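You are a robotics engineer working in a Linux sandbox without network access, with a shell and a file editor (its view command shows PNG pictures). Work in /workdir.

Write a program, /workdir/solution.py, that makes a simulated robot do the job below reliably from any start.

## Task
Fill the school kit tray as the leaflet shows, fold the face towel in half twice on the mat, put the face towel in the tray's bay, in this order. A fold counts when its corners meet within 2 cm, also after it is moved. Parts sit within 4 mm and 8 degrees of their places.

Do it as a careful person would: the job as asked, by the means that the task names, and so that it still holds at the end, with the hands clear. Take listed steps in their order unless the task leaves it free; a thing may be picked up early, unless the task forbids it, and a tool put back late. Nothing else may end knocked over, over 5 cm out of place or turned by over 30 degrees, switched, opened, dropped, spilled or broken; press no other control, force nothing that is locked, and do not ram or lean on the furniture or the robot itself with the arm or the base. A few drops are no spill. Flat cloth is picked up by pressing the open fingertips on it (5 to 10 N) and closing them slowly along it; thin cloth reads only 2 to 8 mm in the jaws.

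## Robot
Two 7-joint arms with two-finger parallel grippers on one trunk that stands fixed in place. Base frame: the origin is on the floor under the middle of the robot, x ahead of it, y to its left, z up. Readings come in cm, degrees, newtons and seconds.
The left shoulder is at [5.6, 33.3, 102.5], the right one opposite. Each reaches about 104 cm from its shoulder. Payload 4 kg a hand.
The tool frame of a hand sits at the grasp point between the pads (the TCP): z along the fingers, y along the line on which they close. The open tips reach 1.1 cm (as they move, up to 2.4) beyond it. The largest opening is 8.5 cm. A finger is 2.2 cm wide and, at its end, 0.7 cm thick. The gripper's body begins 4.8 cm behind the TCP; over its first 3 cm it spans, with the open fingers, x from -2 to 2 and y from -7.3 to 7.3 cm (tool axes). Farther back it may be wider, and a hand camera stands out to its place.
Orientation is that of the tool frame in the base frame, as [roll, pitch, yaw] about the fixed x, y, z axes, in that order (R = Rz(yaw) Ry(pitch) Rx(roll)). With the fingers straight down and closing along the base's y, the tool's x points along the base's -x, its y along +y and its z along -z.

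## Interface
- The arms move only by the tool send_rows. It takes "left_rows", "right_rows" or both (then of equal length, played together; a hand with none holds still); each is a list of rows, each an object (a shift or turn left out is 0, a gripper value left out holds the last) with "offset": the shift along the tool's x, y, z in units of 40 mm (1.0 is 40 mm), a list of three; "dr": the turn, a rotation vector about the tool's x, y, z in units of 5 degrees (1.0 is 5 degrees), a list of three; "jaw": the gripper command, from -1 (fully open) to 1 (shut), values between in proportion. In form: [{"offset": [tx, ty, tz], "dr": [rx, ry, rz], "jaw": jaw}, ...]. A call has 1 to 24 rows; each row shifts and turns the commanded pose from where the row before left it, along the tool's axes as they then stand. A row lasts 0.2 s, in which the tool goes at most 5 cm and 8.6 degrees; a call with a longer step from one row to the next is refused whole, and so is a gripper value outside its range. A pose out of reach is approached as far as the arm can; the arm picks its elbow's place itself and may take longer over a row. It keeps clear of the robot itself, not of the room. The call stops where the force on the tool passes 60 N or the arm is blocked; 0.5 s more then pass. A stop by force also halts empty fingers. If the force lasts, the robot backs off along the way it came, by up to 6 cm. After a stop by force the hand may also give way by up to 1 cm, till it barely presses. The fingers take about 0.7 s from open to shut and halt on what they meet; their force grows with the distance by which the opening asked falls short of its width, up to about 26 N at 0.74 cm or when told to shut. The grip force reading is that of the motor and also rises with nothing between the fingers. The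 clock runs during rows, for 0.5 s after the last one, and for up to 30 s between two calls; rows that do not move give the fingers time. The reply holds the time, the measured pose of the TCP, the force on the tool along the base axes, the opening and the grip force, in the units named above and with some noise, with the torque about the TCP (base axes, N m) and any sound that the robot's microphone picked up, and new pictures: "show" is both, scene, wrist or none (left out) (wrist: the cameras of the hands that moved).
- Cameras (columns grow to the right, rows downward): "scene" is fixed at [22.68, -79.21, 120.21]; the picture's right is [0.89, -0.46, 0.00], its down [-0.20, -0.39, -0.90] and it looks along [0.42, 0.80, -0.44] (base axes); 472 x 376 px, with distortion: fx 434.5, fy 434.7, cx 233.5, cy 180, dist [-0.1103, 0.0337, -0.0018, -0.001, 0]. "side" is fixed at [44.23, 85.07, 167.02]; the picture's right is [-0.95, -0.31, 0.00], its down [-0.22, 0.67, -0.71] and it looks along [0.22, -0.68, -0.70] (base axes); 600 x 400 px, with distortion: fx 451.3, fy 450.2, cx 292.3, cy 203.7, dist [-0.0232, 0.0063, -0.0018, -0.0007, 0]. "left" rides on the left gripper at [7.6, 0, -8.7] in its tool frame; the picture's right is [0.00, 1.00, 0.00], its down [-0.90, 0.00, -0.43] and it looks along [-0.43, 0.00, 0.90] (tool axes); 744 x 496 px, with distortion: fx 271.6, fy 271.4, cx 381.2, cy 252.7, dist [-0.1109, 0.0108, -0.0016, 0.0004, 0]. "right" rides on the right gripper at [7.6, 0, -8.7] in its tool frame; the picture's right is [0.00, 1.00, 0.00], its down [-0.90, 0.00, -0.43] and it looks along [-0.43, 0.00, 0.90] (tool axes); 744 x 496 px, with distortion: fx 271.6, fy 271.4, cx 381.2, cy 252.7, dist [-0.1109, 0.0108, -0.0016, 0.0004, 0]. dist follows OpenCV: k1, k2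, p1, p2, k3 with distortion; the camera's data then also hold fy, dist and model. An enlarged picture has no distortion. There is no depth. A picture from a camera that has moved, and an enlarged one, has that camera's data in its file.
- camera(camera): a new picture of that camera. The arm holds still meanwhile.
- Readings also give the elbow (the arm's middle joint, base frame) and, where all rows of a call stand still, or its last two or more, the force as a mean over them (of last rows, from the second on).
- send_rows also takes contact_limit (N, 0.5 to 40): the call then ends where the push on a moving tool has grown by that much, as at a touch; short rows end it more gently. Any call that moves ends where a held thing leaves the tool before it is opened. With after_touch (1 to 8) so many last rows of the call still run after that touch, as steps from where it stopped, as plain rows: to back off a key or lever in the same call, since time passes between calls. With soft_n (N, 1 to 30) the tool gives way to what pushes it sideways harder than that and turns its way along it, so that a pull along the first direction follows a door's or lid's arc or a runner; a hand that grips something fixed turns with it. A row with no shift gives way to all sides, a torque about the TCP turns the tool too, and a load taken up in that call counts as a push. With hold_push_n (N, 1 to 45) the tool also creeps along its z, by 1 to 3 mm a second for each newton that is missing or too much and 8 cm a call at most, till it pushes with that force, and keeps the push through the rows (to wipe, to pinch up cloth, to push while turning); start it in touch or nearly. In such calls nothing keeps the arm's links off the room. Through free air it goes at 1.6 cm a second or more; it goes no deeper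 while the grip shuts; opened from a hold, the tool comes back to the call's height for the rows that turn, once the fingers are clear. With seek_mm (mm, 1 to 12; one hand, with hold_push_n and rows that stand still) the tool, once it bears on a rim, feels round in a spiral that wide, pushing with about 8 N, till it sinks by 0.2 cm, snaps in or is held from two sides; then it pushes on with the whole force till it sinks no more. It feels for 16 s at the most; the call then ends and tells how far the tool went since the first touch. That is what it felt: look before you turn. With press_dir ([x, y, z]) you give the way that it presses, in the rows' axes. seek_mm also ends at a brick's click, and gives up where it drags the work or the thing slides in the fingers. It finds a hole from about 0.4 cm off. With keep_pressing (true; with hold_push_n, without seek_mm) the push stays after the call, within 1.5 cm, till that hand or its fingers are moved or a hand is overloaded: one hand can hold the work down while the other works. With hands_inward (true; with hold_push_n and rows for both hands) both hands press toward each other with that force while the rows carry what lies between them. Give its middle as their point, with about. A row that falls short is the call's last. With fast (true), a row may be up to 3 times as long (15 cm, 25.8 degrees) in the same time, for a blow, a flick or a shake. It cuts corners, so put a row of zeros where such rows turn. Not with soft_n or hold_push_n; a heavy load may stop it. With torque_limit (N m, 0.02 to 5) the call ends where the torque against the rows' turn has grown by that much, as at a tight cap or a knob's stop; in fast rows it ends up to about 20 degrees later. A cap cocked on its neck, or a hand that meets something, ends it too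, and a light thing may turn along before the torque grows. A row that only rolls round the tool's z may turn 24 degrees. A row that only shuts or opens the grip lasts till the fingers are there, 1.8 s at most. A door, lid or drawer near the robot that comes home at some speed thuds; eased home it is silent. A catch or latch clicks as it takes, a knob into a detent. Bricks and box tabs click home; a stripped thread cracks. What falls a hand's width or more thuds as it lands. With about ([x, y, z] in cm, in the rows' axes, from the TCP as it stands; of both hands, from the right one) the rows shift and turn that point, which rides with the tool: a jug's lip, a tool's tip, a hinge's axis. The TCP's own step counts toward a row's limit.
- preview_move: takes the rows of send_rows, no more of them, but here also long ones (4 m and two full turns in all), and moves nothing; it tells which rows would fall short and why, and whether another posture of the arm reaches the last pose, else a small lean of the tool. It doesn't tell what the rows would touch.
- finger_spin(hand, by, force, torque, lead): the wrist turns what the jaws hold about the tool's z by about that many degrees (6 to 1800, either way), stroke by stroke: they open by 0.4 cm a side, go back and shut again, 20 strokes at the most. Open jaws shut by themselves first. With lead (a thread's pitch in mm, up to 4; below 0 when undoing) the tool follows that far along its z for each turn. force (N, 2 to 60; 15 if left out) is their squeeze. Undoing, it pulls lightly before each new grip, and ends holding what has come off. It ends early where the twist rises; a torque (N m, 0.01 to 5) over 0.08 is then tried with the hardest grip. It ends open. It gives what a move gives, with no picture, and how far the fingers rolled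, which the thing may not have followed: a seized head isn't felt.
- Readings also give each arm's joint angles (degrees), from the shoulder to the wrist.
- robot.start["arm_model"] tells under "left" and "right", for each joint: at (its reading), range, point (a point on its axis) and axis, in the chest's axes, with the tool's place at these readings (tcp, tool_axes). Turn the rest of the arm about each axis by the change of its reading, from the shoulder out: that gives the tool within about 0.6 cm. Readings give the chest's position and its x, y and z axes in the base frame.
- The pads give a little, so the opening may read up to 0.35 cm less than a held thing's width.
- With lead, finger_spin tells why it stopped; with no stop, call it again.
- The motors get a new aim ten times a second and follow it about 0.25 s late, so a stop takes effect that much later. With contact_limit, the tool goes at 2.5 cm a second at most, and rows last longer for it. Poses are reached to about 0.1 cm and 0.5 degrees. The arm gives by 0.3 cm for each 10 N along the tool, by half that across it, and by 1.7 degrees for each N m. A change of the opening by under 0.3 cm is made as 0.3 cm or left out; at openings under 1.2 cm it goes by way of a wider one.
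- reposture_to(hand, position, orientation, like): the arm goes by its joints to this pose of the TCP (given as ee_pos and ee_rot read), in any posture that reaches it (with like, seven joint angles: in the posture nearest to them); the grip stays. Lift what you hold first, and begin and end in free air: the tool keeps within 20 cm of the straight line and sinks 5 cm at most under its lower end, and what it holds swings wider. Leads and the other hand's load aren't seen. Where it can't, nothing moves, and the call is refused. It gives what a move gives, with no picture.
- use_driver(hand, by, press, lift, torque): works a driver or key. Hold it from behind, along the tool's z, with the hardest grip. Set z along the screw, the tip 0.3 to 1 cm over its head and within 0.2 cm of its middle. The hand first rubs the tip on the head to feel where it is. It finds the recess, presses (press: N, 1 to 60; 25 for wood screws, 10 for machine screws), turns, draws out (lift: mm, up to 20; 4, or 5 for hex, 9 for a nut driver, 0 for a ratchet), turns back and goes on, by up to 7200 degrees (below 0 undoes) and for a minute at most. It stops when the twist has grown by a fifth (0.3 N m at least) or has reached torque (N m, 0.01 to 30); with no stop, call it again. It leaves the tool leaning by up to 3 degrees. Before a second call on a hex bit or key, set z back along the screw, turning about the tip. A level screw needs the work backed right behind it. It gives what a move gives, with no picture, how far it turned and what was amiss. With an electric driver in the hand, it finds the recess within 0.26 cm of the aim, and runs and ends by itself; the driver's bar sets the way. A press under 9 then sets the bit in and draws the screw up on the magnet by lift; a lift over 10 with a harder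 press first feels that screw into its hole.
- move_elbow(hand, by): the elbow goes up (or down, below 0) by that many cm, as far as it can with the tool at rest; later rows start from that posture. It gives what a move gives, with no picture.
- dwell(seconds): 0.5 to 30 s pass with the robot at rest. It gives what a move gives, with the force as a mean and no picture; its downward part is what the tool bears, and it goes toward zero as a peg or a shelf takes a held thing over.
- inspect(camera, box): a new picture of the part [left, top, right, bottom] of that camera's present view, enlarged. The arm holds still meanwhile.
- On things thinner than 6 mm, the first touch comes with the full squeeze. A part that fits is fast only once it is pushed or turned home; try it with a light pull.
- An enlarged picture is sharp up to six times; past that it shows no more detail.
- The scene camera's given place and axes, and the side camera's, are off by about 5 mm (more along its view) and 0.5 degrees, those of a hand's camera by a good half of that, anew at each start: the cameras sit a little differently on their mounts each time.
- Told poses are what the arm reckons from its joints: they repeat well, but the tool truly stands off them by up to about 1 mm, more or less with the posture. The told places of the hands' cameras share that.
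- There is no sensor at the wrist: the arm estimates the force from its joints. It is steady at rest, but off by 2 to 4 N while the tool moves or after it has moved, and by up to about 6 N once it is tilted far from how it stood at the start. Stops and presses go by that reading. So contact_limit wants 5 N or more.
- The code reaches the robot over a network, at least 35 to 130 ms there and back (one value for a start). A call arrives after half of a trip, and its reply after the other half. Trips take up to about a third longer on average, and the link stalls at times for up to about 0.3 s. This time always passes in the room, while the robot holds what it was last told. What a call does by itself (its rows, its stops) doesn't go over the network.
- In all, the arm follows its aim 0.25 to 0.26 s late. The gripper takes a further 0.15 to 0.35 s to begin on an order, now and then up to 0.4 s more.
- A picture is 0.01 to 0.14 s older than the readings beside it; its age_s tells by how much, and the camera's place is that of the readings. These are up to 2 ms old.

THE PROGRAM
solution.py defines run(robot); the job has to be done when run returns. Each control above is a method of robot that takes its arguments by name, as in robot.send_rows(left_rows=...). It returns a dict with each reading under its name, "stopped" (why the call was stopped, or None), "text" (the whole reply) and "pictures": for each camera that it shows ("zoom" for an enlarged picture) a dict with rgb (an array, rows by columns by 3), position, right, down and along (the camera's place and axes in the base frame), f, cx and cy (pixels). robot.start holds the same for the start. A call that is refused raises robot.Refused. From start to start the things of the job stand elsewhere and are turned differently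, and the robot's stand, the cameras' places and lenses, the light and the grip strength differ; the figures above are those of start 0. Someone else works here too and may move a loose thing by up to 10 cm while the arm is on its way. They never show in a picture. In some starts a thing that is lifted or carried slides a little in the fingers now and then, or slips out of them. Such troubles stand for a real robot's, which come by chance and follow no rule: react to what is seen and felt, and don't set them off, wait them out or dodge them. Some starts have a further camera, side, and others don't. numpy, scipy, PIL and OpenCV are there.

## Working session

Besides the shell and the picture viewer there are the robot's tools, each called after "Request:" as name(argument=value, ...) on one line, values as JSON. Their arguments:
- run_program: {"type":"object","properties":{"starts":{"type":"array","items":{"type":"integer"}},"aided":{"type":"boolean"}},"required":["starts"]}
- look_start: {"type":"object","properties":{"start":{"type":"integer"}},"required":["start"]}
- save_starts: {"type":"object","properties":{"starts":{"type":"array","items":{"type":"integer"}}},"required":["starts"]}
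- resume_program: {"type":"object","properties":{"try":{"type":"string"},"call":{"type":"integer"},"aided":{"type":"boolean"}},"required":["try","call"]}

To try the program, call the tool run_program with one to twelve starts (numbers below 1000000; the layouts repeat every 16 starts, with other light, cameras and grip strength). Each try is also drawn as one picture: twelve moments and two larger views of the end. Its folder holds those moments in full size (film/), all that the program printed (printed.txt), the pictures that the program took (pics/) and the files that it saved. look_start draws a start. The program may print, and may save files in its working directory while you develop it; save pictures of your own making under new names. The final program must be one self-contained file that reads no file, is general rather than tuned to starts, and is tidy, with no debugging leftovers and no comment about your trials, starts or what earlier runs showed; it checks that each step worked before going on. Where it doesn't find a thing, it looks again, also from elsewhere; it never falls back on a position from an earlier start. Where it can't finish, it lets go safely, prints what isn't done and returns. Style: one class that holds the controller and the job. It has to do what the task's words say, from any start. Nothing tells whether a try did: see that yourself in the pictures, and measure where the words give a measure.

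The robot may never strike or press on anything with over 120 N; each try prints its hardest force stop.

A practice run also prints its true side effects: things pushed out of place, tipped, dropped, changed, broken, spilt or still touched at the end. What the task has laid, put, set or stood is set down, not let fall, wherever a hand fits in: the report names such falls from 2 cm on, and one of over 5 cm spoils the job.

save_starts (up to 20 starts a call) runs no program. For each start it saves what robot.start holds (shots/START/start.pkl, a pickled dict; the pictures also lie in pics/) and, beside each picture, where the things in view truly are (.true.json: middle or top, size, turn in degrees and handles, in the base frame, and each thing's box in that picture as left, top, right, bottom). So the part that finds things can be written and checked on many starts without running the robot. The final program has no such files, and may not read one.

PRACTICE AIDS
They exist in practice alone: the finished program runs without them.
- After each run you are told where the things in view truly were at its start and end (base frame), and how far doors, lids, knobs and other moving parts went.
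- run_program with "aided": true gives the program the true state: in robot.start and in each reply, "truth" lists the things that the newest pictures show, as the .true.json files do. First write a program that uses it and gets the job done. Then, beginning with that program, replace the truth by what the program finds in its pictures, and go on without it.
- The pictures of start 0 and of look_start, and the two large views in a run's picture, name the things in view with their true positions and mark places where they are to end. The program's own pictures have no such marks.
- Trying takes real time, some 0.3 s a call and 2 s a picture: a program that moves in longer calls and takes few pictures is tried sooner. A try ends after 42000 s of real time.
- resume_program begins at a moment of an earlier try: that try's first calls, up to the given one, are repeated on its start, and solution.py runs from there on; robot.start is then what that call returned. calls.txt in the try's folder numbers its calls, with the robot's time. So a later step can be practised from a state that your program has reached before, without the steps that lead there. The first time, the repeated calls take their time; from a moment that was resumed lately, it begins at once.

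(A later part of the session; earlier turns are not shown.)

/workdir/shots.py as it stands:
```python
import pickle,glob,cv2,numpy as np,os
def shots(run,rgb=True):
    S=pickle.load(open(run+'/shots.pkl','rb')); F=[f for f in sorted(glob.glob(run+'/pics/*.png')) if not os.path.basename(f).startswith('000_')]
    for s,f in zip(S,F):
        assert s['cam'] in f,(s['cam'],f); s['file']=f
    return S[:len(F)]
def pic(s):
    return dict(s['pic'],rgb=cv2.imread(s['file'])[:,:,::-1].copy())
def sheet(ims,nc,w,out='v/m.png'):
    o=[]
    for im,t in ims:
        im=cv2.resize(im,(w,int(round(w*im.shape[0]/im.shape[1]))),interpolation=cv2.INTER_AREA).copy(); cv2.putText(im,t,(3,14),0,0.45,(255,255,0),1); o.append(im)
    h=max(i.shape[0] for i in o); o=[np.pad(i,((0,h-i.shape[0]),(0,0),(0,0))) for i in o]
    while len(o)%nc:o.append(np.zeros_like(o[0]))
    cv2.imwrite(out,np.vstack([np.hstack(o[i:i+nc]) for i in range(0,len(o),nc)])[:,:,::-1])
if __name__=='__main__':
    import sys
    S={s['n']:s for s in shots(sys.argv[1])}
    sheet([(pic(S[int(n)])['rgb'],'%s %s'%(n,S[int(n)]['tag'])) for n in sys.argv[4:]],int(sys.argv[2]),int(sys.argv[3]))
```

Request:
run_program(starts=[34,35,36,39,41,42,45,46,47,21], aided=true)

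```text
start 34: the program ran to its end; ended at 60 s after 26 calls; force stops 0; side effects: none; picture: runs/034_start34/film.png
truly, at the start (base frame, cm): crayon box middle [32.7, 72.0, 77.7], turned 179.0 degrees; yellow squared notebook middle [51.5, 68.9, 80.6], turned -42.0 degrees; eraser middle [28.1, 68.3, 75.8], turned -66.0 degrees; pencil tube middle [36.0, 51.7, 78.0], turned -53.0 degrees; glue stick middle [25.9, 58.4, 77.2], turned -82.0 degrees; highlighter middle [30.2, 62.4, 77.5], turned -19.0 degrees; face towel middle [55.1, 44.1, 73.3], its own corners [[32.9, 43.3, 73.3], [55.1, 22.8, 73.4], [76.1, 44.7, 73.3], [53.8, 64.8, 74.0]], 100% lying open; mat top [57.4, 43.9, 73.0], turned -45.0 degrees; tray's bay top [75.4, 17.4, 73.4], turned -45.0 degrees; notebook stand middle [51.5, 68.9, 74.6], turned -42.0 degrees
truly, at the end (base frame, cm): crayon box middle [32.7, 72.0, 77.7], turned 179.0 degrees; yellow squared notebook middle [51.5, 68.9, 80.6], turned -42.0 degrees; eraser middle [28.1, 68.3, 75.8], turned -66.0 degrees; pencil tube middle [36.0, 51.7, 78.0], turned -53.0 degrees; glue stick middle [25.9, 58.4, 77.2], turned -82.0 degrees; highlighter middle [30.2, 62.4, 77.5], turned -19.0 degrees; face towel middle [55.1, 44.1, 73.3], its own corners [[32.9, 43.3, 73.3], [55.1, 22.8, 73.4], [76.1, 44.7, 73.3], [53.8, 64.8, 74.0]], 100% lying open; mat top [57.4, 43.9, 73.0], turned -45.0 degrees; tray's bay top [75.4, 17.4, 73.4], turned -45.0 degrees; leaflet middle [81.2, 61.7, 86.3], turned -39.0 degrees; kit tray middle [78.9, 20.9, 74.7], turned -45.0 degrees; notebook stand middle [51.5, 68.9, 74.6], turned -42.0 degrees
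[unwind] ERROR Failed('the right arm cannot get there')
real 148

start 35: the program ran to its end; ended at 172 s after 81 calls; force stops 0; side effects: none; picture: runs/034_start35/film.png
truly, at the start (base frame, cm): crayon box middle [65.9, 22.9, 77.7], turned -142.0 degrees; yellow squared notebook middle [84.7, 19.8, 80.6], turned -121.0 degrees; eraser middle [76.1, 23.3, 75.8], turned -97.0 degrees; pencil tube middle [64.7, 15.3, 78.0], turned -20.0 degrees; glue stick middle [67.1, 31.4, 77.2], turned -101.0 degrees; highlighter middle [55.4, 26.0, 77.5], turned -110.0 degrees; face towel middle [72.0, -6.9, 73.3], its own corners [[58.3, 10.6, 73.3], [54.7, -19.4, 73.4], [84.8, -23.7, 73.3], [88.4, 6.3, 73.6]], 100% lying open; mat top [71.6, -4.5, 73.0], turned -90.0 degrees; tray's bay top [65.6, -36.0, 73.4], turned -90.0 degrees; kit tray middle [70.6, -36.0, 74.7], turned -90.0 degrees
truly, at the end (base frame, cm): crayon box middle [65.9, 22.9, 77.7], turned -142.0 degrees; yellow squared notebook middle [84.7, 19.8, 80.6], turned -121.0 degrees; eraser middle [76.1, 23.3, 75.8], turned -97.0 degrees; pencil tube middle [64.7, 15.3, 78.0], turned -20.0 degrees; glue stick middle [67.1, 31.4, 77.2], turned -101.0 degrees; highlighter middle [55.4, 26.0, 77.5], turned -110.0 degrees; face towel middle [66.2, -37.3, 75.0], its own corners [[58.4, -29.4, 73.7], [57.9, -28.6, 74.1], [59.6, -28.9, 75.0], [67.9, -30.9, 73.7]], 29% lying open; mat top [71.6, -4.5, 73.0], turned -90.0 degrees; tray's bay top [65.6, -36.0, 73.4], turned -90.0 degrees; kit tray middle [70.6, -36.0, 74.7], turned -90.0 degrees; tall riser middle [18.0, 80.5, 79.0], turned 0.0 degrees
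truly, parts that move: left steel cupboard door turns from 0 (shut) to 105 (open) degrees: 0 at the start, 0 to 0 on the way, 0 at the end
ERROR Failed('the towel does not lie folded twice')
real 932

start 36: the program ran to its end; ended at 174 s after 82 calls; force stops 0; side effects: none; picture: runs/034_start36/film.png
truly, at the start (base frame, cm): crayon box middle [75.8, 25.6, 77.7], turned 145.0 degrees; yellow squared notebook middle [73.8, 36.3, 80.6], turned -117.0 degrees; eraser middle [61.7, 43.8, 75.8], turned -84.0 degrees; pencil tube middle [64.0, 33.7, 78.0], turned -138.0 degrees; glue stick middle [65.6, 40.4, 77.2], turned -79.0 degrees; highlighter middle [67.6, 47.4, 77.5], turned -79.0 degrees; face towel middle [70.9, 3.6, 73.3], its own corners [[53.2, 17.0, 73.3], [57.5, -13.0, 73.4], [87.6, -9.2, 73.3], [83.3, 20.6, 73.6]], 100% lying open; mat top [71.6, 5.5, 73.0], turned -90.0 degrees; tray's bay top [65.6, -26.0, 73.4], turned -90.0 degrees; notebook stand middle [73.8, 36.3, 74.6], turned -117.0 degrees
truly, at the end (base frame, cm): crayon box middle [75.8, 25.6, 77.7], turned 145.0 degrees; yellow squared notebook middle [73.8, 36.3, 80.6], turned -117.0 degrees; eraser middle [61.7, 43.8, 75.8], turned -84.0 degrees; pencil tube middle [64.0, 33.7, 78.0], turned -138.0 degrees; glue stick middle [65.6, 40.4, 77.2], turned -79.0 degrees; highlighter middle [67.6, 47.4, 77.5], turned -79.0 degrees; face towel middle [66.4, -27.3, 74.6], its own corners [[60.6, -19.2, 74.1], [58.3, -19.2, 73.7], [59.1, -19.9, 75.0], [61.7, -20.3, 73.7]], 30% lying open; mat top [71.6, 5.5, 73.0], turned -90.0 degrees; tray's bay top [65.6, -26.0, 73.4], turned -90.0 degrees; kit tray middle [70.6, -26.0, 74.7], turned -90.0 degrees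; notebook stand middle [73.8, 36.3, 74.6], turned -117.0 degrees
truly, parts that move: left steel cupboard door turns from 0 (shut) to 105 (open) degrees: 0 at the start, 0 to 0 on the way, 0 at the end
real 1012

start 39: the program ran to its end; ended at 175 s after 80 calls; force stops 0; side effects: none; picture: runs/034_start39/film.png
truly, at the start (base frame, cm): crayon box middle [37.3, 51.1, 77.7], turned 96.0 degrees; yellow squared notebook middle [45.6, 67.7, 80.6], turned -8.0 degrees; eraser middle [30.1, 75.1, 75.8], turned -47.0 degrees; pencil tube middle [32.7, 61.6, 78.0], turned -121.0 degrees; glue stick middle [24.0, 54.2, 77.2], turned -35.0 degrees; highlighter middle [25.8, 71.3, 77.5], turned -47.0 degrees; face towel middle [58.3, 41.8, 73.3], its own corners [[36.3, 39.0, 73.3], [60.3, 20.6, 73.4], [79.2, 44.4, 73.3], [55.2, 62.7, 73.6]], 100% lying open; mat top [57.4, 43.9, 73.0], turned -45.0 degrees; tray's bay top [75.4, 17.4, 73.4], turned -45.0 degrees; notebook stand middle [45.6, 67.7, 74.6], turned -8.0 degrees
truly, at the end (base frame, cm): crayon box middle [37.3, 51.1, 77.7], turned 96.0 degrees; yellow squared notebook middle [45.6, 67.7, 80.6], turned -8.0 degrees; eraser middle [30.1, 75.1, 75.8], turned -47.0 degrees; pencil tube middle [32.7, 61.6, 78.0], turned -121.0 degrees; glue stick middle [24.0, 54.2, 77.2], turned -35.0 degrees; highlighter middle [25.8, 71.3, 77.5], turned -47.0 degrees; face towel middle [76.3, 16.6, 74.9], its own corners [[65.1, 15.7, 73.9], [64.8, 17.4, 74.0], [65.7, 17.3, 73.7], [73.0, 11.8, 73.7]], 28% lying open; mat top [57.4, 43.9, 73.0], turned -45.0 degrees; tray's bay top [75.4, 17.4, 73.4], turned -45.0 degrees; notebook stand middle [45.6, 67.7, 74.6], turned -8.0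 degrees; kit tray middle [78.9, 20.9, 74.7], turned -45.0 degrees; leaflet middle [78.9, 60.8, 86.3], turned -46.0 degrees
truly, parts that move: left steel cupboard door turns from 0 (shut) to 105 (open) degrees: 0 at the start, 0 to 0 on the way, 0 at the end
real 960

start 41: the program ran to its end; ended at 125 s after 63 calls; force stops 0; side effects: none; picture: runs/034_start41/film.png
truly, at the start (base frame, cm): crayon box middle [29.1, 71.6, 77.7], turned -64.0 degrees; yellow squared notebook middle [47.2, 74.9, 80.6], turned -84.0 degrees; eraser middle [25.5, 65.9, 75.8], turned -77.0 degrees; pencil tube middle [42.6, 63.5, 78.0], turned 87.0 degrees; glue stick middle [34.9, 58.6, 77.2], turned -74.0 degrees; highlighter middle [22.2, 62.5, 77.5], turned -50.0 degrees; face towel middle [60.6, 45.9, 73.3], its own corners [[38.5, 44.1, 73.3], [61.5, 24.6, 73.4], [81.6, 47.3, 73.3], [58.6, 66.9, 73.6]], 100% lying open; mat top [57.4, 43.9, 73.0], turned -45.0 degrees; tray's bay top [75.4, 17.4, 73.4], turned -45.0 degrees; notebook stand middle [47.2, 74.9, 74.6], turned -84.0 degrees
truly, at the end (base frame, cm): crayon box middle [29.1, 71.6, 77.7], turned -64.0 degrees; yellow squared notebook middle [47.2, 74.9, 80.6], turned -84.0 degrees; eraser middle [25.5, 65.9, 75.8], turned -77.0 degrees; pencil tube middle [42.6, 63.5, 78.0], turned 87.0 degrees; glue stick middle [34.9, 58.6, 77.2], turned -74.0 degrees; highlighter middle [22.2, 62.5, 77.5], turned -50.0 degrees; face towel middle [51.0, 27.5, 74.0], its own corners [[44.1, 21.6, 70.8], [44.0, 23.0, 69.5], [44.9, 22.7, 69.2], [45.9, 22.7, 68.4]], 26% lying open; mat top [57.4, 43.9, 73.0], turned -45.0 degrees; tray's bay top [75.4, 17.4, 73.4], turned -45.0 degrees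; kit tray middle [78.9, 20.9, 74.7], turned -45.0 degrees
ERROR Slipped('something slipped out of the fingers')
real 633

start 42: the program ran to its end; ended at 167 s after 81 calls; force stops 0; side effects: none; picture: runs/034_start42/film.png
truly, at the start (base frame, cm): crayon box middle [61.7, 32.2, 77.7], turned -85.0 degrees; yellow squared notebook middle [77.4, 20.4, 80.6], turned -113.0 degrees; eraser middle [71.9, 36.0, 75.8], turned -119.0 degrees; pencil tube middle [66.2, 23.7, 78.0], turned -22.0 degrees; glue stick middle [55.7, 17.4, 77.2], turned -90.0 degrees; highlighter middle [67.0, 36.2, 77.5], turned -79.0 degrees; face towel middle [70.7, -7.5, 73.3], its own corners [[56.2, 9.3, 73.3], [54.0, -20.9, 73.4], [84.3, -23.6, 73.3], [86.4, 6.5, 73.6]], 100% lying open; mat top [71.6, -4.5, 73.0], turned -90.0 degrees; tray's bay top [65.6, -36.0, 73.4], turned -90.0 degrees; notebook stand middle [77.4, 20.4, 74.6], turned -113.0 degrees
truly, at the end (base frame, cm): crayon box middle [61.7, 32.2, 77.7], turned -85.0 degrees; yellow squared notebook middle [77.4, 20.4, 80.6], turned -113.0 degrees; eraser middle [71.9, 36.0, 75.8], turned -119.0 degrees; pencil tube middle [66.2, 23.7, 78.0], turned -22.0 degrees; glue stick middle [55.7, 17.4, 77.2], turned -90.0 degrees; highlighter middle [67.0, 36.2, 77.5], turned -79.0 degrees; face towel middle [65.3, -37.0, 74.8], its own corners [[59.0, -31.1, 73.7], [58.7, -29.8, 73.9], [59.1, -29.8, 76.9], [61.5, -32.5, 73.7]], 26% lying open; mat top [71.6, -4.5, 73.0], turned -90.0 degrees; tray's bay top [65.6, -36.0, 73.4], turned -90.0 degrees; kit tray middle [70.6, -36.0, 74.7], turned -90.0 degrees; tall riser middle [18.0, 80.5, 79.0], turned 0.0 degrees
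truly, parts that move: left steel cupboard door turns from 0 (shut) to 105 (open) degrees: 0 at the start, 0 to 0 on the way, 0 at the end
real 974

start 45: the program ran to its end; ended at 50 s after 25 calls; force stops 0; side effects: none; picture: runs/034_start45/film.png
truly, at the start (base frame, cm): crayon box middle [59.8, 51.5, 77.7], turned 126.0 degrees; yellow squared notebook middle [75.4, 35.7, 80.6], turned -59.0 degrees; eraser middle [64.2, 35.3, 75.8], turned -108.0 degrees; pencil tube middle [76.8, 47.1, 78.0], turned -54.0 degrees; glue stick middle [61.4, 27.9, 77.2], turned -107.0 degrees; highlighter middle [70.8, 48.4, 77.5], turned -125.0 degrees; face towel middle [69.4, 4.6, 73.3], its own corners [[53.5, 20.1, 73.3], [54.0, -10.1, 73.4], [84.3, -10.3, 73.3], [83.9, 19.9, 73.6]], 100% lying open; mat top [71.6, 5.5, 73.0], turned -90.0 degrees; tray's bay top [65.6, -26.0, 73.4], turned -90.0 degrees; tall riser middle [18.0, 90.5, 79.0], turned 0.0 degrees; purple notebook pack middle [17.5, 98.5, 83.9], turned 0.0 degrees; kit tray middle [70.6, -26.0, 74.7], turned -90.0 degrees; blue notebook pack middle [17.5, 104.5, 83.9], turned 0.0 degrees; tall riser middle [4.0, 90.5, 79.0], turned 0.0 degrees
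truly, at the end (base frame, cm): crayon box middle [59.8, 51.5, 77.7], turned 126.0 degrees; yellow squared notebook middle [75.4, 35.7, 80.6], turned -59.0 degrees; eraser middle [64.2, 35.3, 75.8], turned -108.0 degrees; pencil tube middle [76.8, 47.1, 78.0], turned -54.0 degrees; glue stick middle [61.4, 27.9, 77.2], turned -107.0 degrees; highlighter middle [70.8, 48.4, 77.5], turned -125.0 degrees; face towel middle [69.4, 4.6, 73.3], its own corners [[53.5, 20.1, 73.3], [54.0, -10.1, 73.4], [84.3, -10.3, 73.3], [83.9, 19.9, 73.6]], 100% lying open; mat top [71.6, 5.5, 73.0], turned -90.0 degrees; tray's bay top [65.6, -26.0, 73.4], turned -90.0 degrees; notebook stand middle [75.4, 35.7, 74.6], turned -59.0 degrees; kit tray middle [70.6, -26.0, 74.7], turned -90.0 degrees
truly, parts that move: left steel cupboard door turns from 0 (shut) to 105 (open) degrees: 0 at the start, 0 to 0 on the way, 0 at the end
ERROR Failed('the towel is not where it was')
real 138

start 46: the program ran to its end; ended at 164 s after 80 calls; force stops 0; side effects: none; picture: runs/034_start46/film.png
truly, at the start (base frame, cm): crayon box middle [57.0, 25.9, 77.7], turned -162.0 degrees; yellow squared notebook middle [79.3, 32.8, 80.6], turned -64.0 degrees; eraser middle [73.0, 45.2, 75.8], turned -72.0 degrees; pencil tube middle [63.9, 51.0, 78.0], turned -29.0 degrees; glue stick middle [66.5, 29.3, 77.2], turned -67.0 degrees; highlighter middle [66.7, 40.0, 77.5], turned -84.0 degrees; face towel middle [74.3, 2.7, 73.3], its own corners [[58.0, 17.8, 73.3], [59.2, -12.4, 73.4], [89.6, -11.8, 73.3], [88.4, 18.4, 73.6]], 100% lying open; mat top [71.6, 5.5, 73.0], turned -90.0 degrees; tray's bay top [65.6, -26.0, 73.4], turned -90.0 degrees; tall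 riser middle [18.0, 90.5, 79.0], turned 0.0 degrees; purple notebook pack middle [17.5, 98.5, 83.9], turned 0.0 degrees; blue notebook pack middle [17.5, 104.5, 83.9], turned 0.0 degrees
truly, at the end (base frame, cm): crayon box middle [57.0, 25.9, 77.7], turned -162.0 degrees; yellow squared notebook middle [79.3, 32.8, 80.6], turned -64.0 degrees; eraser middle [73.0, 45.2, 75.8], turned -72.0 degrees; pencil tube middle [63.9, 51.0, 78.0], turned -29.0 degrees; glue stick middle [66.5, 29.3, 77.2], turned -67.0 degrees; highlighter middle [66.7, 40.0, 77.5], turned -84.0 degrees; face towel middle [65.2, -26.4, 74.7], its own corners [[58.9, -18.5, 73.7], [58.0, -18.7, 74.9], [59.2, -18.7, 75.5], [60.4, -18.4, 73.7]], 27% lying open; mat top [71.6, 5.5, 73.0], turned -90.0 degrees; tray's bay top [65.6, -26.0, 73.4], turned -90.0 degrees; kit tray middle [70.6, -26.0, 74.7], turned -90.0 degrees
truly, parts that move: left steel cupboard door turns from 0 (shut) to 105 (open) degrees: 0 at the start, 0 to 0 on the way, 0 at the end
real 979

start 47: the program ran to its end; ended at 57 s after 28 calls; force stops 1, the hardest at 72 N; side effects: kit towel is still touched; picture: runs/034_start47/film.png
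truly, at the start (base frame, cm): crayon box middle [63.8, 20.9, 77.7], turned -89.0 degrees; yellow squared notebook middle [72.1, 29.7, 80.6], turned -86.0 degrees; eraser middle [56.1, 22.9, 75.8], turned -94.0 degrees; pencil tube middle [72.7, 39.7, 78.0], turned -176.0 degrees; glue stick middle [62.4, 30.4, 77.2], turned -57.0 degrees; highlighter middle [67.0, 26.9, 77.5], turned -105.0 degrees; face towel middle [73.0, 3.7, 73.3], its own corners [[56.8, 18.5, 73.3], [58.3, -11.5, 73.4], [88.6, -10.5, 73.3], [86.3, 19.6, 73.6]], 100% lying open; mat top [71.6, 0.5, 73.0], turned -90.0 degrees; tray's bay top [65.6, -31.0, 73.4], turned -90.0 degrees; kit tray middle [70.6, -31.0, 74.7], turned -90.0 degrees; tall riser middle [18.0, 85.5, 79.0], turned 0.0 degrees; purple notebook pack middle [17.5, 93.5, 83.9], turned 0.0 degrees
truly, at the end (base frame, cm): crayon box middle [69.5, 21.1, 74.1], turned -86.0 degrees; yellow squared notebook middle [72.2, 29.7, 80.6], turned -85.0 degrees; eraser middle [56.1, 22.9, 75.8], turned -94.0 degrees; pencil tube middle [72.7, 39.7, 78.0], turned -176.0 degrees; glue stick middle [62.4, 30.4, 77.2], turned -57.0 degrees; highlighter middle [67.0, 26.9, 77.5], turned -105.0 degrees; face towel middle [72.5, 3.3, 73.3], its own corners [[56.7, 18.6, 73.3], [60.1, -11.3, 73.3], [87.3, -11.5, 73.3], [86.5, 18.7, 73.6]], 100% lying open; mat top [71.6, 0.5, 73.0], turned -90.0 degrees; tray's bay top [65.6, -31.0, 73.4], turned -90.0 degrees; notebook stand middle [72.2, 29.7, 74.6], turned -85.0 degrees; kit tray middle [70.6, -31.0, 74.7], turned -90.0 degrees; leaflet middle [100.0, 9.3, 86.3], turned -89.0 degrees
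truly, parts that move: left steel cupboard door turns from 0 (shut) to 105 (open) degrees: 0 at the start, 0 to 0 on the way, 0 at the end
ERROR Slipped('the towel is not in the fingers')
real 192

start 21: the program ran to its end; ended at 163 s after 79 calls; force stops 0; side effects: none; picture: runs/034_start21/film.png
truly, at the start (base frame, cm): crayon box middle [75.2, 49.1, 77.7], turned -162.0 degrees; yellow squared notebook middle [70.4, 36.2, 80.6], turned -109.0 degrees; eraser middle [61.9, 45.5, 75.8], turned -98.0 degrees; pencil tube middle [59.9, 54.2, 78.0], turned 66.0 degrees; glue stick middle [66.1, 44.6, 77.2], turned -92.0 degrees; highlighter middle [69.6, 49.3, 77.5], turned -86.0 degrees; face towel middle [71.3, 8.2, 73.3], its own corners [[55.7, 24.0, 73.3], [55.6, -6.3, 73.4], [86.0, -6.9, 73.3], [86.0, 23.3, 73.6]], 100% lying open; mat top [71.6, 10.5, 73.0], turned -90.0 degrees; tray's bay top [65.6, -21.0, 73.4], turned -90.0 degrees; notebook stand middle [70.4, 36.2, 74.6], turned -109.0 degrees
truly, at the end (base frame, cm): crayon box middle [75.2, 49.1, 77.7], turned -162.0 degrees; yellow squared notebook middle [70.4, 36.2, 80.6], turned -109.0 degrees; eraser middle [61.9, 45.5, 75.8], turned -98.0 degrees; pencil tube middle [59.9, 54.2, 78.0], turned 66.0 degrees; glue stick middle [66.1, 44.6, 77.2], turned -92.0 degrees; highlighter middle [69.6, 49.3, 77.5], turned -86.0 degrees; face towel middle [65.9, -22.1, 74.8], its own corners [[56.4, -15.8, 73.7], [56.6, -13.9, 73.8], [58.2, -14.2, 74.9], [68.4, -17.1, 73.7]], 30% lying open; mat top [71.6, 10.5, 73.0], turned -90.0 degrees; tray's bay top [65.6, -21.0, 73.4], turned -90.0 degrees; kit tray middle [70.6, -21.0, 74.7], turned -90.0 degrees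; notebook stand middle [70.4, 36.2, 74.6], turned -109.0 degrees
truly, parts that move: left steel cupboard door turns from 0 (shut) to 105 (open) degrees: 0 at the start, 0 to 0 on the way, 0 at the end
ERROR Failed('the towel does not lie folded twice')
real 945
```

```bash
cd /workdir; python tstat.py 034; for s in 35 36 39 42 46 21 41; do echo "-- $s"; sed -n '/STOW/,$p' runs/034_start$s/log.txt | grep 'STOW\|SLID\|INBAY\|TOWEL\| send 1 ' | cut -c1-170; done
```

```text
 21 L5   | f1 0-3[ 0.5  0.1] 1-2[ 1.2  0.7] | 1.8[ 0.1 -1.3][ 1.1  0.0][ 0.5  0.1] 1.6 | 1.8[-0.3 -1.3][-0.5 -1.2][ 0.6  0.1] 1.6 | 1.8[ 0.1 -1.9][ 1.7 -1.7][12.1  0.5] 12.2 .Failed: the towel does not lie folded twice
 34 L2   .Failed: the right arm cannot get there
 35 L3   | f1 0-3[ 0.8 -0.5] 1-2[ 0.9 -0.2] | 1.8[-0.4 -0.1][ 0.6  0.9][ 0.7 -0.4] 1.4 | 1.8[-1.1 -0.6][-0.7 -0.3][ 1.2 -0.1] 2.3 | 1.8[-0.6 -0.7][ 1.1 -0.7][ 9.6 -0.1] 10.3 .Failed: the towel does not lie folded twice
 36 L4   | f1 0-3[ 0.9  0.7] 1-2[ 0.9  1.4] | 1.8[-2.2  0.1][-0.9  0.9][ 0.8  0.8] 3.1 | 1.8[-2.0  0.1][-1.2  0.6][ 0.8  0.7] 2.9 | 1.8[-2.3  0.1][-1.5  0.8][ 1.2  1.0] 3.6 | nal[ 0.0 -2.3][-0.7 -1.5][-1.1  1.1] 3.6
 39 L7   | f1 0-3[ 0.8 -0.8] 1-2[ 1.2 -0.5] | 1.8[ 0.1  1.1][-0.3  0.4][-0.8 -0.8] 2.1 | 1.8[ 0.1  1.0][-1.2  0.6][-0.2 -0.8] 1.9 | 1.8[-0.4  0.8][-1.7 -0.4][-0.4 -9.1] 9.9 | nal[ 0.7  0.6][-0.7  1.6][-9.1 -1.3] 9.9
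 41 L9   | f1 0-3[ 0.9 -0.6] 1-2[ 1.5 -0.4] | 1.8[ 0.2  0.8][ 0.0  0.4][-0.5 -0.9] 1.9 .Slipped: something slipped out of the fingers
 42 L10  | f1 0-3[ 0.2  0.2] 1-2[ 1.2  0.4] | 1.8[ 0.4 -1.4][ 1.4 -0.4][ 0.2  0.1] 1.5 | 1.8[ 0.3 -1.2][ 0.2 -1.3][ 0.4  0.3] 1.6 | 1.8[-0.2 -1.3][ 0.2 -1.3][ 2.4  1.6] 3.9 | nal[ 1.3 -0.3][ 1.3  0.1][-1.4  2.5] 3.9
 45 L13  .Failed: the towel is not where it was
 46 L14  | f1 0-3[-1.3 -0.3] 1-2[-1.5  0.1] | 1.8[-0.6 -0.9][-1.8 -0.6][-1.2 -0.4] 1.9 | 1.8[-1.8 -0.3][-2.7  0.0][-1.3 -0.5] 2.7 | 1.8[-1.2 -0.4][-2.4 -0.5][-1.5 -0.2] 2.4 | nal[-0.3  1.2][-0.3  2.4][-0.1  1.5] 2.4
 47 L15  .Slipped: the towel is not in the fingers
-- 35
STOW right [-18.95  34.     0.  ] [-0.34  0.   -0.94] -45 0.3441867912843519
TOWEL seen1.8 [[47.3, -1.7, 69.6], [46.1, -2.0, 70.7], [46.6, -1.9, 72.7], [48.1, -0.8, 68.8]] 76.4 0.27 spread 2.3
SLID -5.81367790857959 0.27886857933453085 -2.478520297904599
72 t150 send 1 R [50.07 -0.97 76.04] F [1.6, 0.7, -0.3] w 0.97 28.4 q [43, 58, -24, 94, 75, 64, -30] 
TOWEL laid [[62.6, -33.2, 74.8], [61.8, -32.7, 76.3], [61.1, -30.8, 79.5], [67.9, -30.9, 73.7]] 79.5 0.26 spread 6.8
TOWEL seen1.8 [[58.4, -29.4, 73.7], [57.9, -28.6, 74.1], [59.6, -28.9, 75.0], [67.9, -30.9, 73.7]] 79.1 0.29 spread 10.3
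    cloth, corner = b.see_folded(bay, None); log('INBAY', bay.local(cloth.p), heading(cloth.R[:, 0] @ bay.R)); b.mark('final')
-- 36
STOW right [-18.85  34.     0.  ] [-0.17  0.   -0.98] -45 0.41470601515762384
TOWEL seen1.8 [[47.4, 9.9, 71.4], [45.9, 8.6, 71.0], [46.8, 8.7, 73.1], [48.5, 9.8, 71.5]] 75.7 0.29 spread 2.9
SLID -5.921783650919752 0.9131956184782872 -8.081473908681629
73 t153 send 1 R [50.12  9.25 76.04] F [2.6, -0.4, 4.1] w 0.99 26.2 q [49, 59, -20, 85, 72, 56, -25] 
TOWEL laid [[62.5, -21.2, 77.8], [62.0, -22.4, 76.9], [60.7, -21.9, 79.7], [62.9, -21.7, 76.7]] 79.7 0.26 spread 2.2
TOWEL seen1.8 [[60.6, -19.2, 74.1], [58.3, -19.2, 73.7], [59.1, -19.9, 75.0], [61.7, -20.3, 73.7]] 76.5 0.3 spread 3.6
INBAY [ 1.06 -0.18  0.  ] -2.7239147045800713
TOWEL final [[60.6, -19.2, 74.1], [58.3, -19.2, 73.7], [59.1, -19.9, 75.0], [61.7, -20.3, 73.7]] 76.5 0.3 spread 3.6
-- 39
STOW left [-18.9  24.    0. ] [-0.17  0.   -0.98] -45 0.6022777025539537
TOWEL seen1.8 [[44.3, 21.4, 71.2], [44.0, 22.7, 70.0], [45.0, 22.5, 69.8], [45.8, 22.2, 69.1]] 76.9 0.27 spread 1.9
SLID -5.4137842724608625 1.0908860905071176 -5.156000516314937
70 t148 send 1 L [47.09 23.7  76.12] F [0.2, 0.6, 5.4] w 1.05 33.6 q [58, 51, 29, 114, 30, 29, -23] 
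TOWEL laid [[69.6, 17.1, 77.9], [71.0, 18.3, 75.5], [71.4, 17.5, 75.1], [73.0, 11.8, 73.7]] 79.3 0.24 spread 6.8
TOWEL seen1.8 [[65.1, 15.7, 73.9], [64.8, 17.4, 74.0], [65.7, 17.3, 73.7], [73.0, 11.8, 73.7]] 78.4 0.28 spread 9.9
INBAY [0.06 0.26 0.  ] 10.730416872601086
TOWEL final [[65.1, 15.7, 73.9], [64.8, 17.4, 74.0], [65.7, 17.3, 73.7], [73.0, 11.8, 73.7]] 78.4 0.28 spread 9.9
-- 42
STOW right [-19.05  34.     0.  ] [-0.34  0.   -0.94] -45 0.35464003762778595
TOWEL seen1.8 [[47.3, -1.9, 70.0], [46.7, -0.8, 70.1], [46.6, -0.8, 73.1], [47.8, -1.8, 69.4]] 76.4 0.28 spread 1.6
SLID -5.384461195304974 1.632519632757804 -3.8184210054672283
72 t146 send 1 R [50.15  0.49 76.05] F [-0.3, -0.5, 2.0] w 1.08 36.9 q [51, 56, -11, 91, 64, 56, -23] 
TOWEL laid [[61.7, -33.9, 75.2], [62.6, -33.2, 75.7], [60.8, -31.3, 80.4], [62.3, -32.7, 73.7]] 80.4 0.24 spread 2.8
TOWEL seen1.8 [[59.0, -31.1, 73.7], [58.7, -29.8, 73.9], [59.1, -29.8, 76.9], [61.5, -32.5, 73.7]] 77.1 0.26 spread 3.9
INBAY [ 0.32 -0.54  0.  ] 3.7494238622390728
TOWEL final [[59.0, -31.1, 73.7], [58.7, -29.8, 73.9], [59.1, -29.8, 76.9], [61.5, -32.5, 73.7]] 77.1 0.26 spread 3.9
-- 46
STOW right [-19.  34.   0.] [-0.17  0.   -0.98] -45 0.34814927558005865
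TOWEL seen1.8 [[47.0, 8.7, 69.7], [45.6, 8.2, 71.5], [46.5, 8.6, 72.5], [47.7, 9.9, 69.7]] 76.6 0.27 spread 2.7
SLID -6.063565306783642 0.4451873734129266 -5.714785257918391
71 t142 send 1 R [50.08  8.87 76.1 ] F [2.4, -1.1, 4.4] w 1.23 39.7 q [51, 58, -16, 86, 69, 54, -24] 
TOWEL laid [[62.8, -22.9, 74.9], [61.2, -22.0, 77.6], [60.7, -20.5, 80.0], [63.7, -22.3, 74.2]] 80.0 0.24 spread 3.5
TOWEL seen1.8 [[58.9, -18.5, 73.7], [58.0, -18.7, 74.9], [59.2, -18.7, 75.5], [60.4, -18.4, 73.7]] 76.7 0.27 spread 2.4
INBAY [ 0.23 -0.5   0.  ] -3.7276446024007988
TOWEL final [[58.9, -18.5, 73.7], [58.0, -18.7, 74.9], [59.2, -18.7, 75.5], [60.4, -18.4, 73.7]] 76.7 0.27 spread 2.4
-- 21
STOW right [-19.  34.   0.] [-0.17  0.   -0.98] -45 0.07477063045529744
TOWEL seen1.8 [[47.6, 13.6, 69.4], [46.6, 14.4, 69.6], [46.5, 14.2, 72.6], [48.1, 13.9, 69.0]] 76.5 0.27 spread 1.6
SLID -5.523670832982499 1.7483720793653847 -5.249064539320854
70 t142 send 1 R [49.98 15.17 76.14] F [1.1, 0.4, 4.6] w 1.04 34.9 q [59, 62, -9, 72, 57, 56, -15] 
TOWEL laid [[61.9, -19.0, 74.9], [62.5, -18.2, 75.0], [60.0, -16.1, 80.3], [68.4, -17.1, 73.6]] 80.3 0.26 spread 8.5
TOWEL seen1.8 [[56.4, -15.8, 73.7], [56.6, -13.9, 73.8], [58.2, -14.2, 74.9], [68.4, -17.1, 73.7]] 78.3 0.3 spread 12.2
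    cloth, corner = b.see_folded(bay, None); log('INBAY', bay.local(cloth.p), heading(cloth.R[:, 0] @ bay.R)); b.mark('final')
-- 41
STOW left [-19.05  24.     0.  ] [-0.17  0.   -0.98] -45 0.6126516339943384
```

```bash
cd /workdir; for s in 34 45; do echo "-- $s"; sed -n '/see towel/,$p' runs/034_start$s/log.txt | grep -v '^      ' | cut -c1-300 | head -16; done; tail -12 runs/034_start41/log.txt | cut -c1-250; grep -h 'stop\|passed' runs/034_start47/log.txt | cut -c1-250
```

```text
-- 34
== see towel real 86
18 t39 send 10 L [45.81 32.53 97.9 ] F [0.9, 0.4, 2.6] w 8.53 0.0 q [83, 21, 82, 120, 0, 38, -50] 
20 picture left see towel
   cloth [54.65 44.29 73.  ] yaw 46.4 tilt 0.0 [31.25 30.83]
TOWEL seen0.5 [[32.9, 43.3, 73.3], [55.1, 22.8, 73.4], [76.1, 44.7, 73.3], [53.8, 64.8, 74.0]] 74.0 1.0 spread 43.2
21 t44 send 15 L [75.52 44.79 84.26] F [2.1, -0.2, 2.7] w 4.51 0.1 q [14, 58, 42, 63, -28, 52, -26] 
22 t49 send 24 R [54.3  21.42 91.6 ] F [-1.1, 0.4, -1.5] w 4.51 0.0 q [50, 50, 3, 56, -1, 55, -3]  right hand out of reach, approached as far as the arm can: row 19 (row 19: the arm would meet the other arm; short by 2.0 cm and 1.0 degrees)
== unwind real 118
23 t50 send 2 R [54.27 21.28 97.79] F [0.9, 0.7, -0.9] w 4.51 0.0 q [50, 48, 3, 49, -1, 64, -3]  right hand out of reach, approached as far as the arm can: row 2 (row 2: the arm would meet the other arm; short by 1.1 cm and 0.0 degrees)
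24 t54 send 13 R [ 46.03 -36.39 106.29] F [-1.6, 0.7, -0.8] w 4.51 0.0 q [11, 13, 20, 89, -5, 79, 2] 
25 t56 repo 0 R [ 45.87 -36.51 106.47] F [0.3, 1.6, 0.2] w 4.51 0.1 q [-6, 13, 0, 88, 0, 79, 0] 
26 t60 send 21 R [54.68 21.52 92.8 ] F [-0.3, 0.1, 0.3] w 4.51 0.1 q [43, 51, -13, 54, 14, 57, -11]  right hand out of reach, approached as far as the arm can: row 17 (row 17: the arm would meet the other arm; short by 1.8 cm and 2.0 degrees)
Traceback (most recent call last):
  File "solution.py", line 1686, in run
    around, side = b.first_fold()
  File "solution.py", line 1440, in first_fold
-- 45
== see towel real 92
17 t36 send 8 L [55.65  5.54 97.91] F [0.1, -0.7, -1.7] w 8.5 0.0 q [39, 24, 1, 96, 26, 40, -55] 
19 picture left see towel
   cloth [69.55  4.66 73.  ] yaw -0.4 tilt 0.0 [31.37 30.66]
TOWEL seen0.5 [[53.5, 20.1, 73.3], [54.0, -10.1, 73.4], [84.3, -10.3, 73.3], [83.9, 19.9, 73.6]] 73.6 1.0 spread 43.3
20 t42 send 19 L [55.45 19.92 83.98] F [-0.2, 0.9, 0.3] w 4.52 0.1 q [-13, 45, -37, 91, 20, 49, 64] 
21 t47 send 19 R [55.39 -9.57 84.03] F [-0.1, -0.2, -0.2] w 4.52 0.1 q [2, 46, -31, 86, 16, 50, 55] 
23 picture left corner
   CORNER left -1 1.0 vs expected [-1.71 -0.16  0.  ] vs truth (0, array([ 0.31, -0.16]))
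25 picture right corner
   CORNER right -1 -1.0 vs expected [-1.58 -0.31  0.  ] vs truth (1, array([-0.05,  0.03]))
Traceback (most recent call last):
  File "solution.py", line 1686, in run
    around, side = b.first_fold()
  File "solution.py", line 1443, in first_fold
    raise Failed('the towel is not where it was')
  File "solution.py", line 616, in follow
    reply = self.call('send_rows', **{hand + '_rows': some[i:i + 24] for hand, some in rows.items()}, **options)
  File "solution.py", line 1605, in call
    if slip: raise slip
             ^^^^^^^^^^
  File "solution.py", line 1588, in call
    try: r = super().call(control, **a)
             ~~~~~~~~~~~~^^^^^^^^^^^^^^
  File "solution.py", line 574, in call
    raise Slipped('something slipped out of the fingers')
<run_path>.Slipped: something slipped out of the fingers

27 t51 send 1 L [60.35 16.93 79.74] F [0.9, -1.4, 0.6] w 4.52 0.0 q [-2, 48, -23, 89, 15, 38, 63] stopped in row 1 (left hand): the force on the tool passed its limit at 72 N (the readings are from after the stop); the commanded pose is now the measu
27 t51 send 1 R [59.88 -9.98 76.74] F [-2.8, 0.4, -0.7] w 4.52 0.1 q [-1, 59, -38, 78, 30, 50, 54] stopped in row 1 (left hand): the force on the tool passed its limit at 72 N (the readings are from after the stop); the commanded pose is now the meas
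28 t57 send 7 L [60.53 16.78 77.5 ] F [0.5, 0.2, 1.2] w 0.0 32.1 q [-1, 50, -23, 88, 15, 36, 63]  stops so far: 1, the hardest at 72 N
28 t57 send 7 R [60.1 -9.9 75.8] F [0.5, -0.5, 6.9] w 0.34 43.5 q [-1, 60, -38, 78, 31, 48, 53]  stops so far: 1, the hardest at 72 N
```

```bash
cd /workdir; sed -n '/STOW/,/Traceback/p' runs/034_start41/log.txt | grep -v '^      ' | cut -c1-330; grep 'TOWEL dragged' runs/033_start19/log.txt | head -1; for s in 36 46 39; do echo "-- $s"; sed -n '1,/STOW/p' runs/034_start$s/log.txt | grep 'CORNER\|TOWEL\|cloth\| send 7 ' | cut -c1-170; done; python shots.py runs/034_start36 3 500 $(grep 'picture' runs/034_start36/log.txt | awk '{print $1}' | tail -13 | head -9)
```

```text
STOW left [-19.05  24.     0.  ] [-0.17  0.   -0.98] -45 0.6126516339943384
59 t114 send 24 L [67.85 45.1  80.89] F [-1.8, 0.1, 1.0] w 6.0 0.0 q [-10, 56, 3, 61, -3, 63, 82] 
60 t115 send 2 L [67.78 45.05 77.  ] F [-1.1, -1.3, 1.4] w 6.0 0.1 q [-10, 59, 3, 62, -3, 60, 82] 
61 t119 send 16 L [55.87 31.58 76.07] F [0.1, 2.9, 7.6] w 6.15 2.4 q [3, 46, 3, 96, -3, 38, 70] 
62 t124 send 21 L [50.95 27.33 76.01] F [0.9, 1.2, 7.6] w 6.15 2.4 q [30, 47, 35, 105, -38, 41, -33] 
63 t125 send 3 L [50.82 27.25 77.61] F [-1.0, -0.9, -1.2] w 6.0 0.0 q [30, 45, 36, 105, -37, 43, -34] stopped in row 3 (left hand): the held thing left the tool; the commanded pose is now the measured one stopped in row 3 (left hand): the held thing left the tool; the commanded pose is now the measured one
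Traceback (most recent call last):
TOWEL dragged [[47.2, 1.0, 70.0], [46.0, 1.5, 71.1], [46.6, 1.8, 73.1], [47.7, 1.4, 69.6]] 76.3 0.27 spread 1.7
-- 36
   cloth [71.11  3.62 73.  ] yaw 7.1 tilt 0.0 [31.57 30.8 ]
TOWEL seen0.5 [[53.2, 17.0, 73.3], [57.5, -13.0, 73.4], [87.6, -9.2, 73.3], [83.3, 20.6, 73.6]] 73.6 1.0 spread 43.2
   CORNER left -1 1.0 vs expected [-0.22 -0.09  0.  ] vs truth (0, array([ 0.2 , -0.28]))
   CORNER right -1 -1.0 vs expected [-0.52  0.17  0.  ] vs truth (1, array([-0.03,  0.25]))
28 t59 send 7 L [55.39 15.57 75.67] F [1.1, -1.9, 6.9] w 0.49 28.4 q [6, 48, -13, 95, 1, 33, 68] 
28 t59 send 7 R [ 59.01 -11.13  75.93] F [-2.0, -0.3, 7.4] w 0.75 14.8 q [-2, 59, -37, 80, 29, 48, 60] 
   CORNER left 1 1.0 vs expected [-0.66 -1.78  0.  ] vs truth (3, array([ 0.02, -0.25]))
   CORNER right 1 -1.0 vs expected [-1.84 -1.29  0.  ] vs truth (2, array([-0.31,  0.2 ]))
   cloth [65.57  1.7  73.  ] yaw 96.3 tilt 0.0 [31.57 15.5 ]
TOWEL seen1.0 [[71.1, 18.2, 74.2], [74.4, -11.6, 73.3], [73.1, -12.6, 73.3], [70.5, 17.2, 73.4]] 74.9 0.53 spread 30.9
   CORNER right -1 -1.0 vs expected [ 0.08 -0.24  0.  ] vs truth (1, array([0.33, 0.  ])) (2, array([ 1.18, -1.4 ]))
48 t95 send 7 R [66.89 -9.74 76.24] F [0.8, 1.4, 8.5] w 0.87 16.6 q [20, 53, -7, 84, 26, 26, -39] 
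   CORNER right 1 -1.0 vs expected [-1.13  0.36  0.  ] vs truth (0, array([0.26, 0.1 ])) (3, array([ 1.08, -0.7 ]))
   cloth [64.83  8.96 73.  ] yaw -82.4 tilt 0.0 [16.31 15.92]
TOWEL seen1.8 [[71.2, 15.9, 73.8], [70.8, 18.1, 74.1], [70.2, 16.7, 74.8], [70.5, 15.0, 73.3]] 76.1 0.29 spread 3.1
-- 46
   cloth [74.69  2.66 73.  ] yaw 1.3 tilt 0.0 [31.73 30.92]
TOWEL seen0.5 [[58.0, 17.8, 73.3], [59.2, -12.4, 73.4], [89.6, -11.8, 73.3], [88.4, 18.4, 73.6]] 73.6 1.0 spread 43.3
   CORNER left -1 1.0 vs expected [-0.29 -0.16  0.  ] vs truth (0, array([ 0.22, -0.2 ]))
   CORNER right -1 -1.0 vs expected [-0.33 -0.11  0.  ] vs truth (1, array([0.14, 0.02]))
28 t54 send 7 L [60.07 16.28 75.76] F [-0.3, 1.2, 6.7] w 0.44 42.1 q [-10, 60, -42, 83, 36, 47, 50] 
28 t54 send 7 R [ 61.1  -10.91  75.74] F [1.1, 0.8, 6.7] w 0.44 41.6 q [4, 57, -24, 77, 15, 46, 64] 
   CORNER left 1 1.0 vs expected [-0.43 -0.52  0.  ] vs truth (3, array([-0.05, -0.16]))
   CORNER right 1 -1.0 vs expected [-0.54 -0.25  0.  ] vs truth (2, array([-0.24,  0.13]))
   cloth [65.55  3.96 73.  ] yaw 93.1 tilt 0.0 [31.56 15.56]
TOWEL seen1.0 [[71.3, 20.1, 74.0], [73.1, -9.6, 74.0], [73.1, -11.1, 73.3], [71.7, 18.8, 73.4]] 74.7 0.54 spread 31.3
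   CORNER left -1 -1.0 vs expected [-0.37 -0.09  0.  ] vs truth (1, array([-1.3,  0.1])) (2, array([0.19, 0.02]))
47 t87 send 7 L [65.73 -9.11 76.06] F [0.2, 0.7, 6.9] w 0.68 36.0 q [40, 64, -2, 57, 22, 46, -57] 
   CORNER left 1 -1.0 vs expected [-1.25  0.24  0.  ] vs truth (0, array([ 0.02, -0.  ])) (3, array([1.34, 0.43]))
   cloth [65.36 10.91 73.  ] yaw -83.8 tilt 0.0 [15.83 16.04]
TOWEL seen1.8 [[71.3, 18.9, 73.8], [71.0, 19.4, 75.1], [70.8, 18.2, 75.5], [71.8, 17.7, 73.4]] 76.7 0.28 spread 1.9
-- 39
   cloth [58.32 41.88 73.  ] yaw 51.1 tilt 0.0 [31.65 30.77]
TOWEL seen0.5 [[36.3, 39.0, 73.3], [60.3, 20.6, 73.4], [79.2, 44.4, 73.3], [55.2, 62.7, 73.6]] 73.6 1.0 spread 43.2
   CORNER left -1 -1.0 vs expected [0.05 0.01 0.  ] vs truth (2, array([ 0.2 , -0.09]))
   CORNER right -1 1.0 vs expected [0.07 0.2  0.  ] vs truth (1, array([ 0.24, -0.19]))
29 t62 send 7 L [77.2  44.62 75.72] F [-1.6, -0.2, 6.8] w 0.35 38.6 q [7, 65, 26, 58, -11, 46, -43] 
29 t62 send 7 R [59.99 23.2  75.85] F [-0.2, 1.6, 7.3] w 0.45 38.4 q [48, 67, 7, 49, -13, 44, 13] 
   CORNER left 1 -1.0 vs expected [0.14 1.08 0.  ] vs truth (3, array([ 0.03, -0.06]))
   CORNER right 1 1.0 vs expected [-0.11  1.18  0.  ] vs truth (0, array([-0.04, -0.17]))
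   cloth [62.36 39.63 73.  ] yaw 52.9 tilt 0.0 [31.99 14.89]
TOWEL seen1.0 [[46.5, 31.0, 73.3], [47.6, 31.7, 74.8], [65.9, 55.5, 74.4], [64.8, 55.3, 73.6]] 75.0 0.52 spread 31.3
   CORNER left -1 1.0 vs expected [-0.22  0.    0.  ] vs truth (0, array([ 0.32, -0.21])) (1, array([-0.9 ,  0.24]))
48 t97 send 7 L [54.37 28.49 76.13] F [0.8, 0.2, 7.7] w 0.72 21.2 q [-14, 43, -16, 116, -17, 8, 57] 
   CORNER left 1 1.0 vs expected [-2.11 -0.15  0.  ] vs truth (2, array([ 0.13, -0.04])) (3, array([ 0.95, -0.79]))
   cloth [66.2  44.62 73.  ] yaw -37.5 tilt 0.0 [14.77 15.76]
TOWEL seen1.8 [[64.8, 54.5, 75.1], [65.5, 54.8, 74.5], [64.8, 54.0, 73.8], [63.7, 53.8, 73.4]] 77.2 0.27 spread 2.1
```

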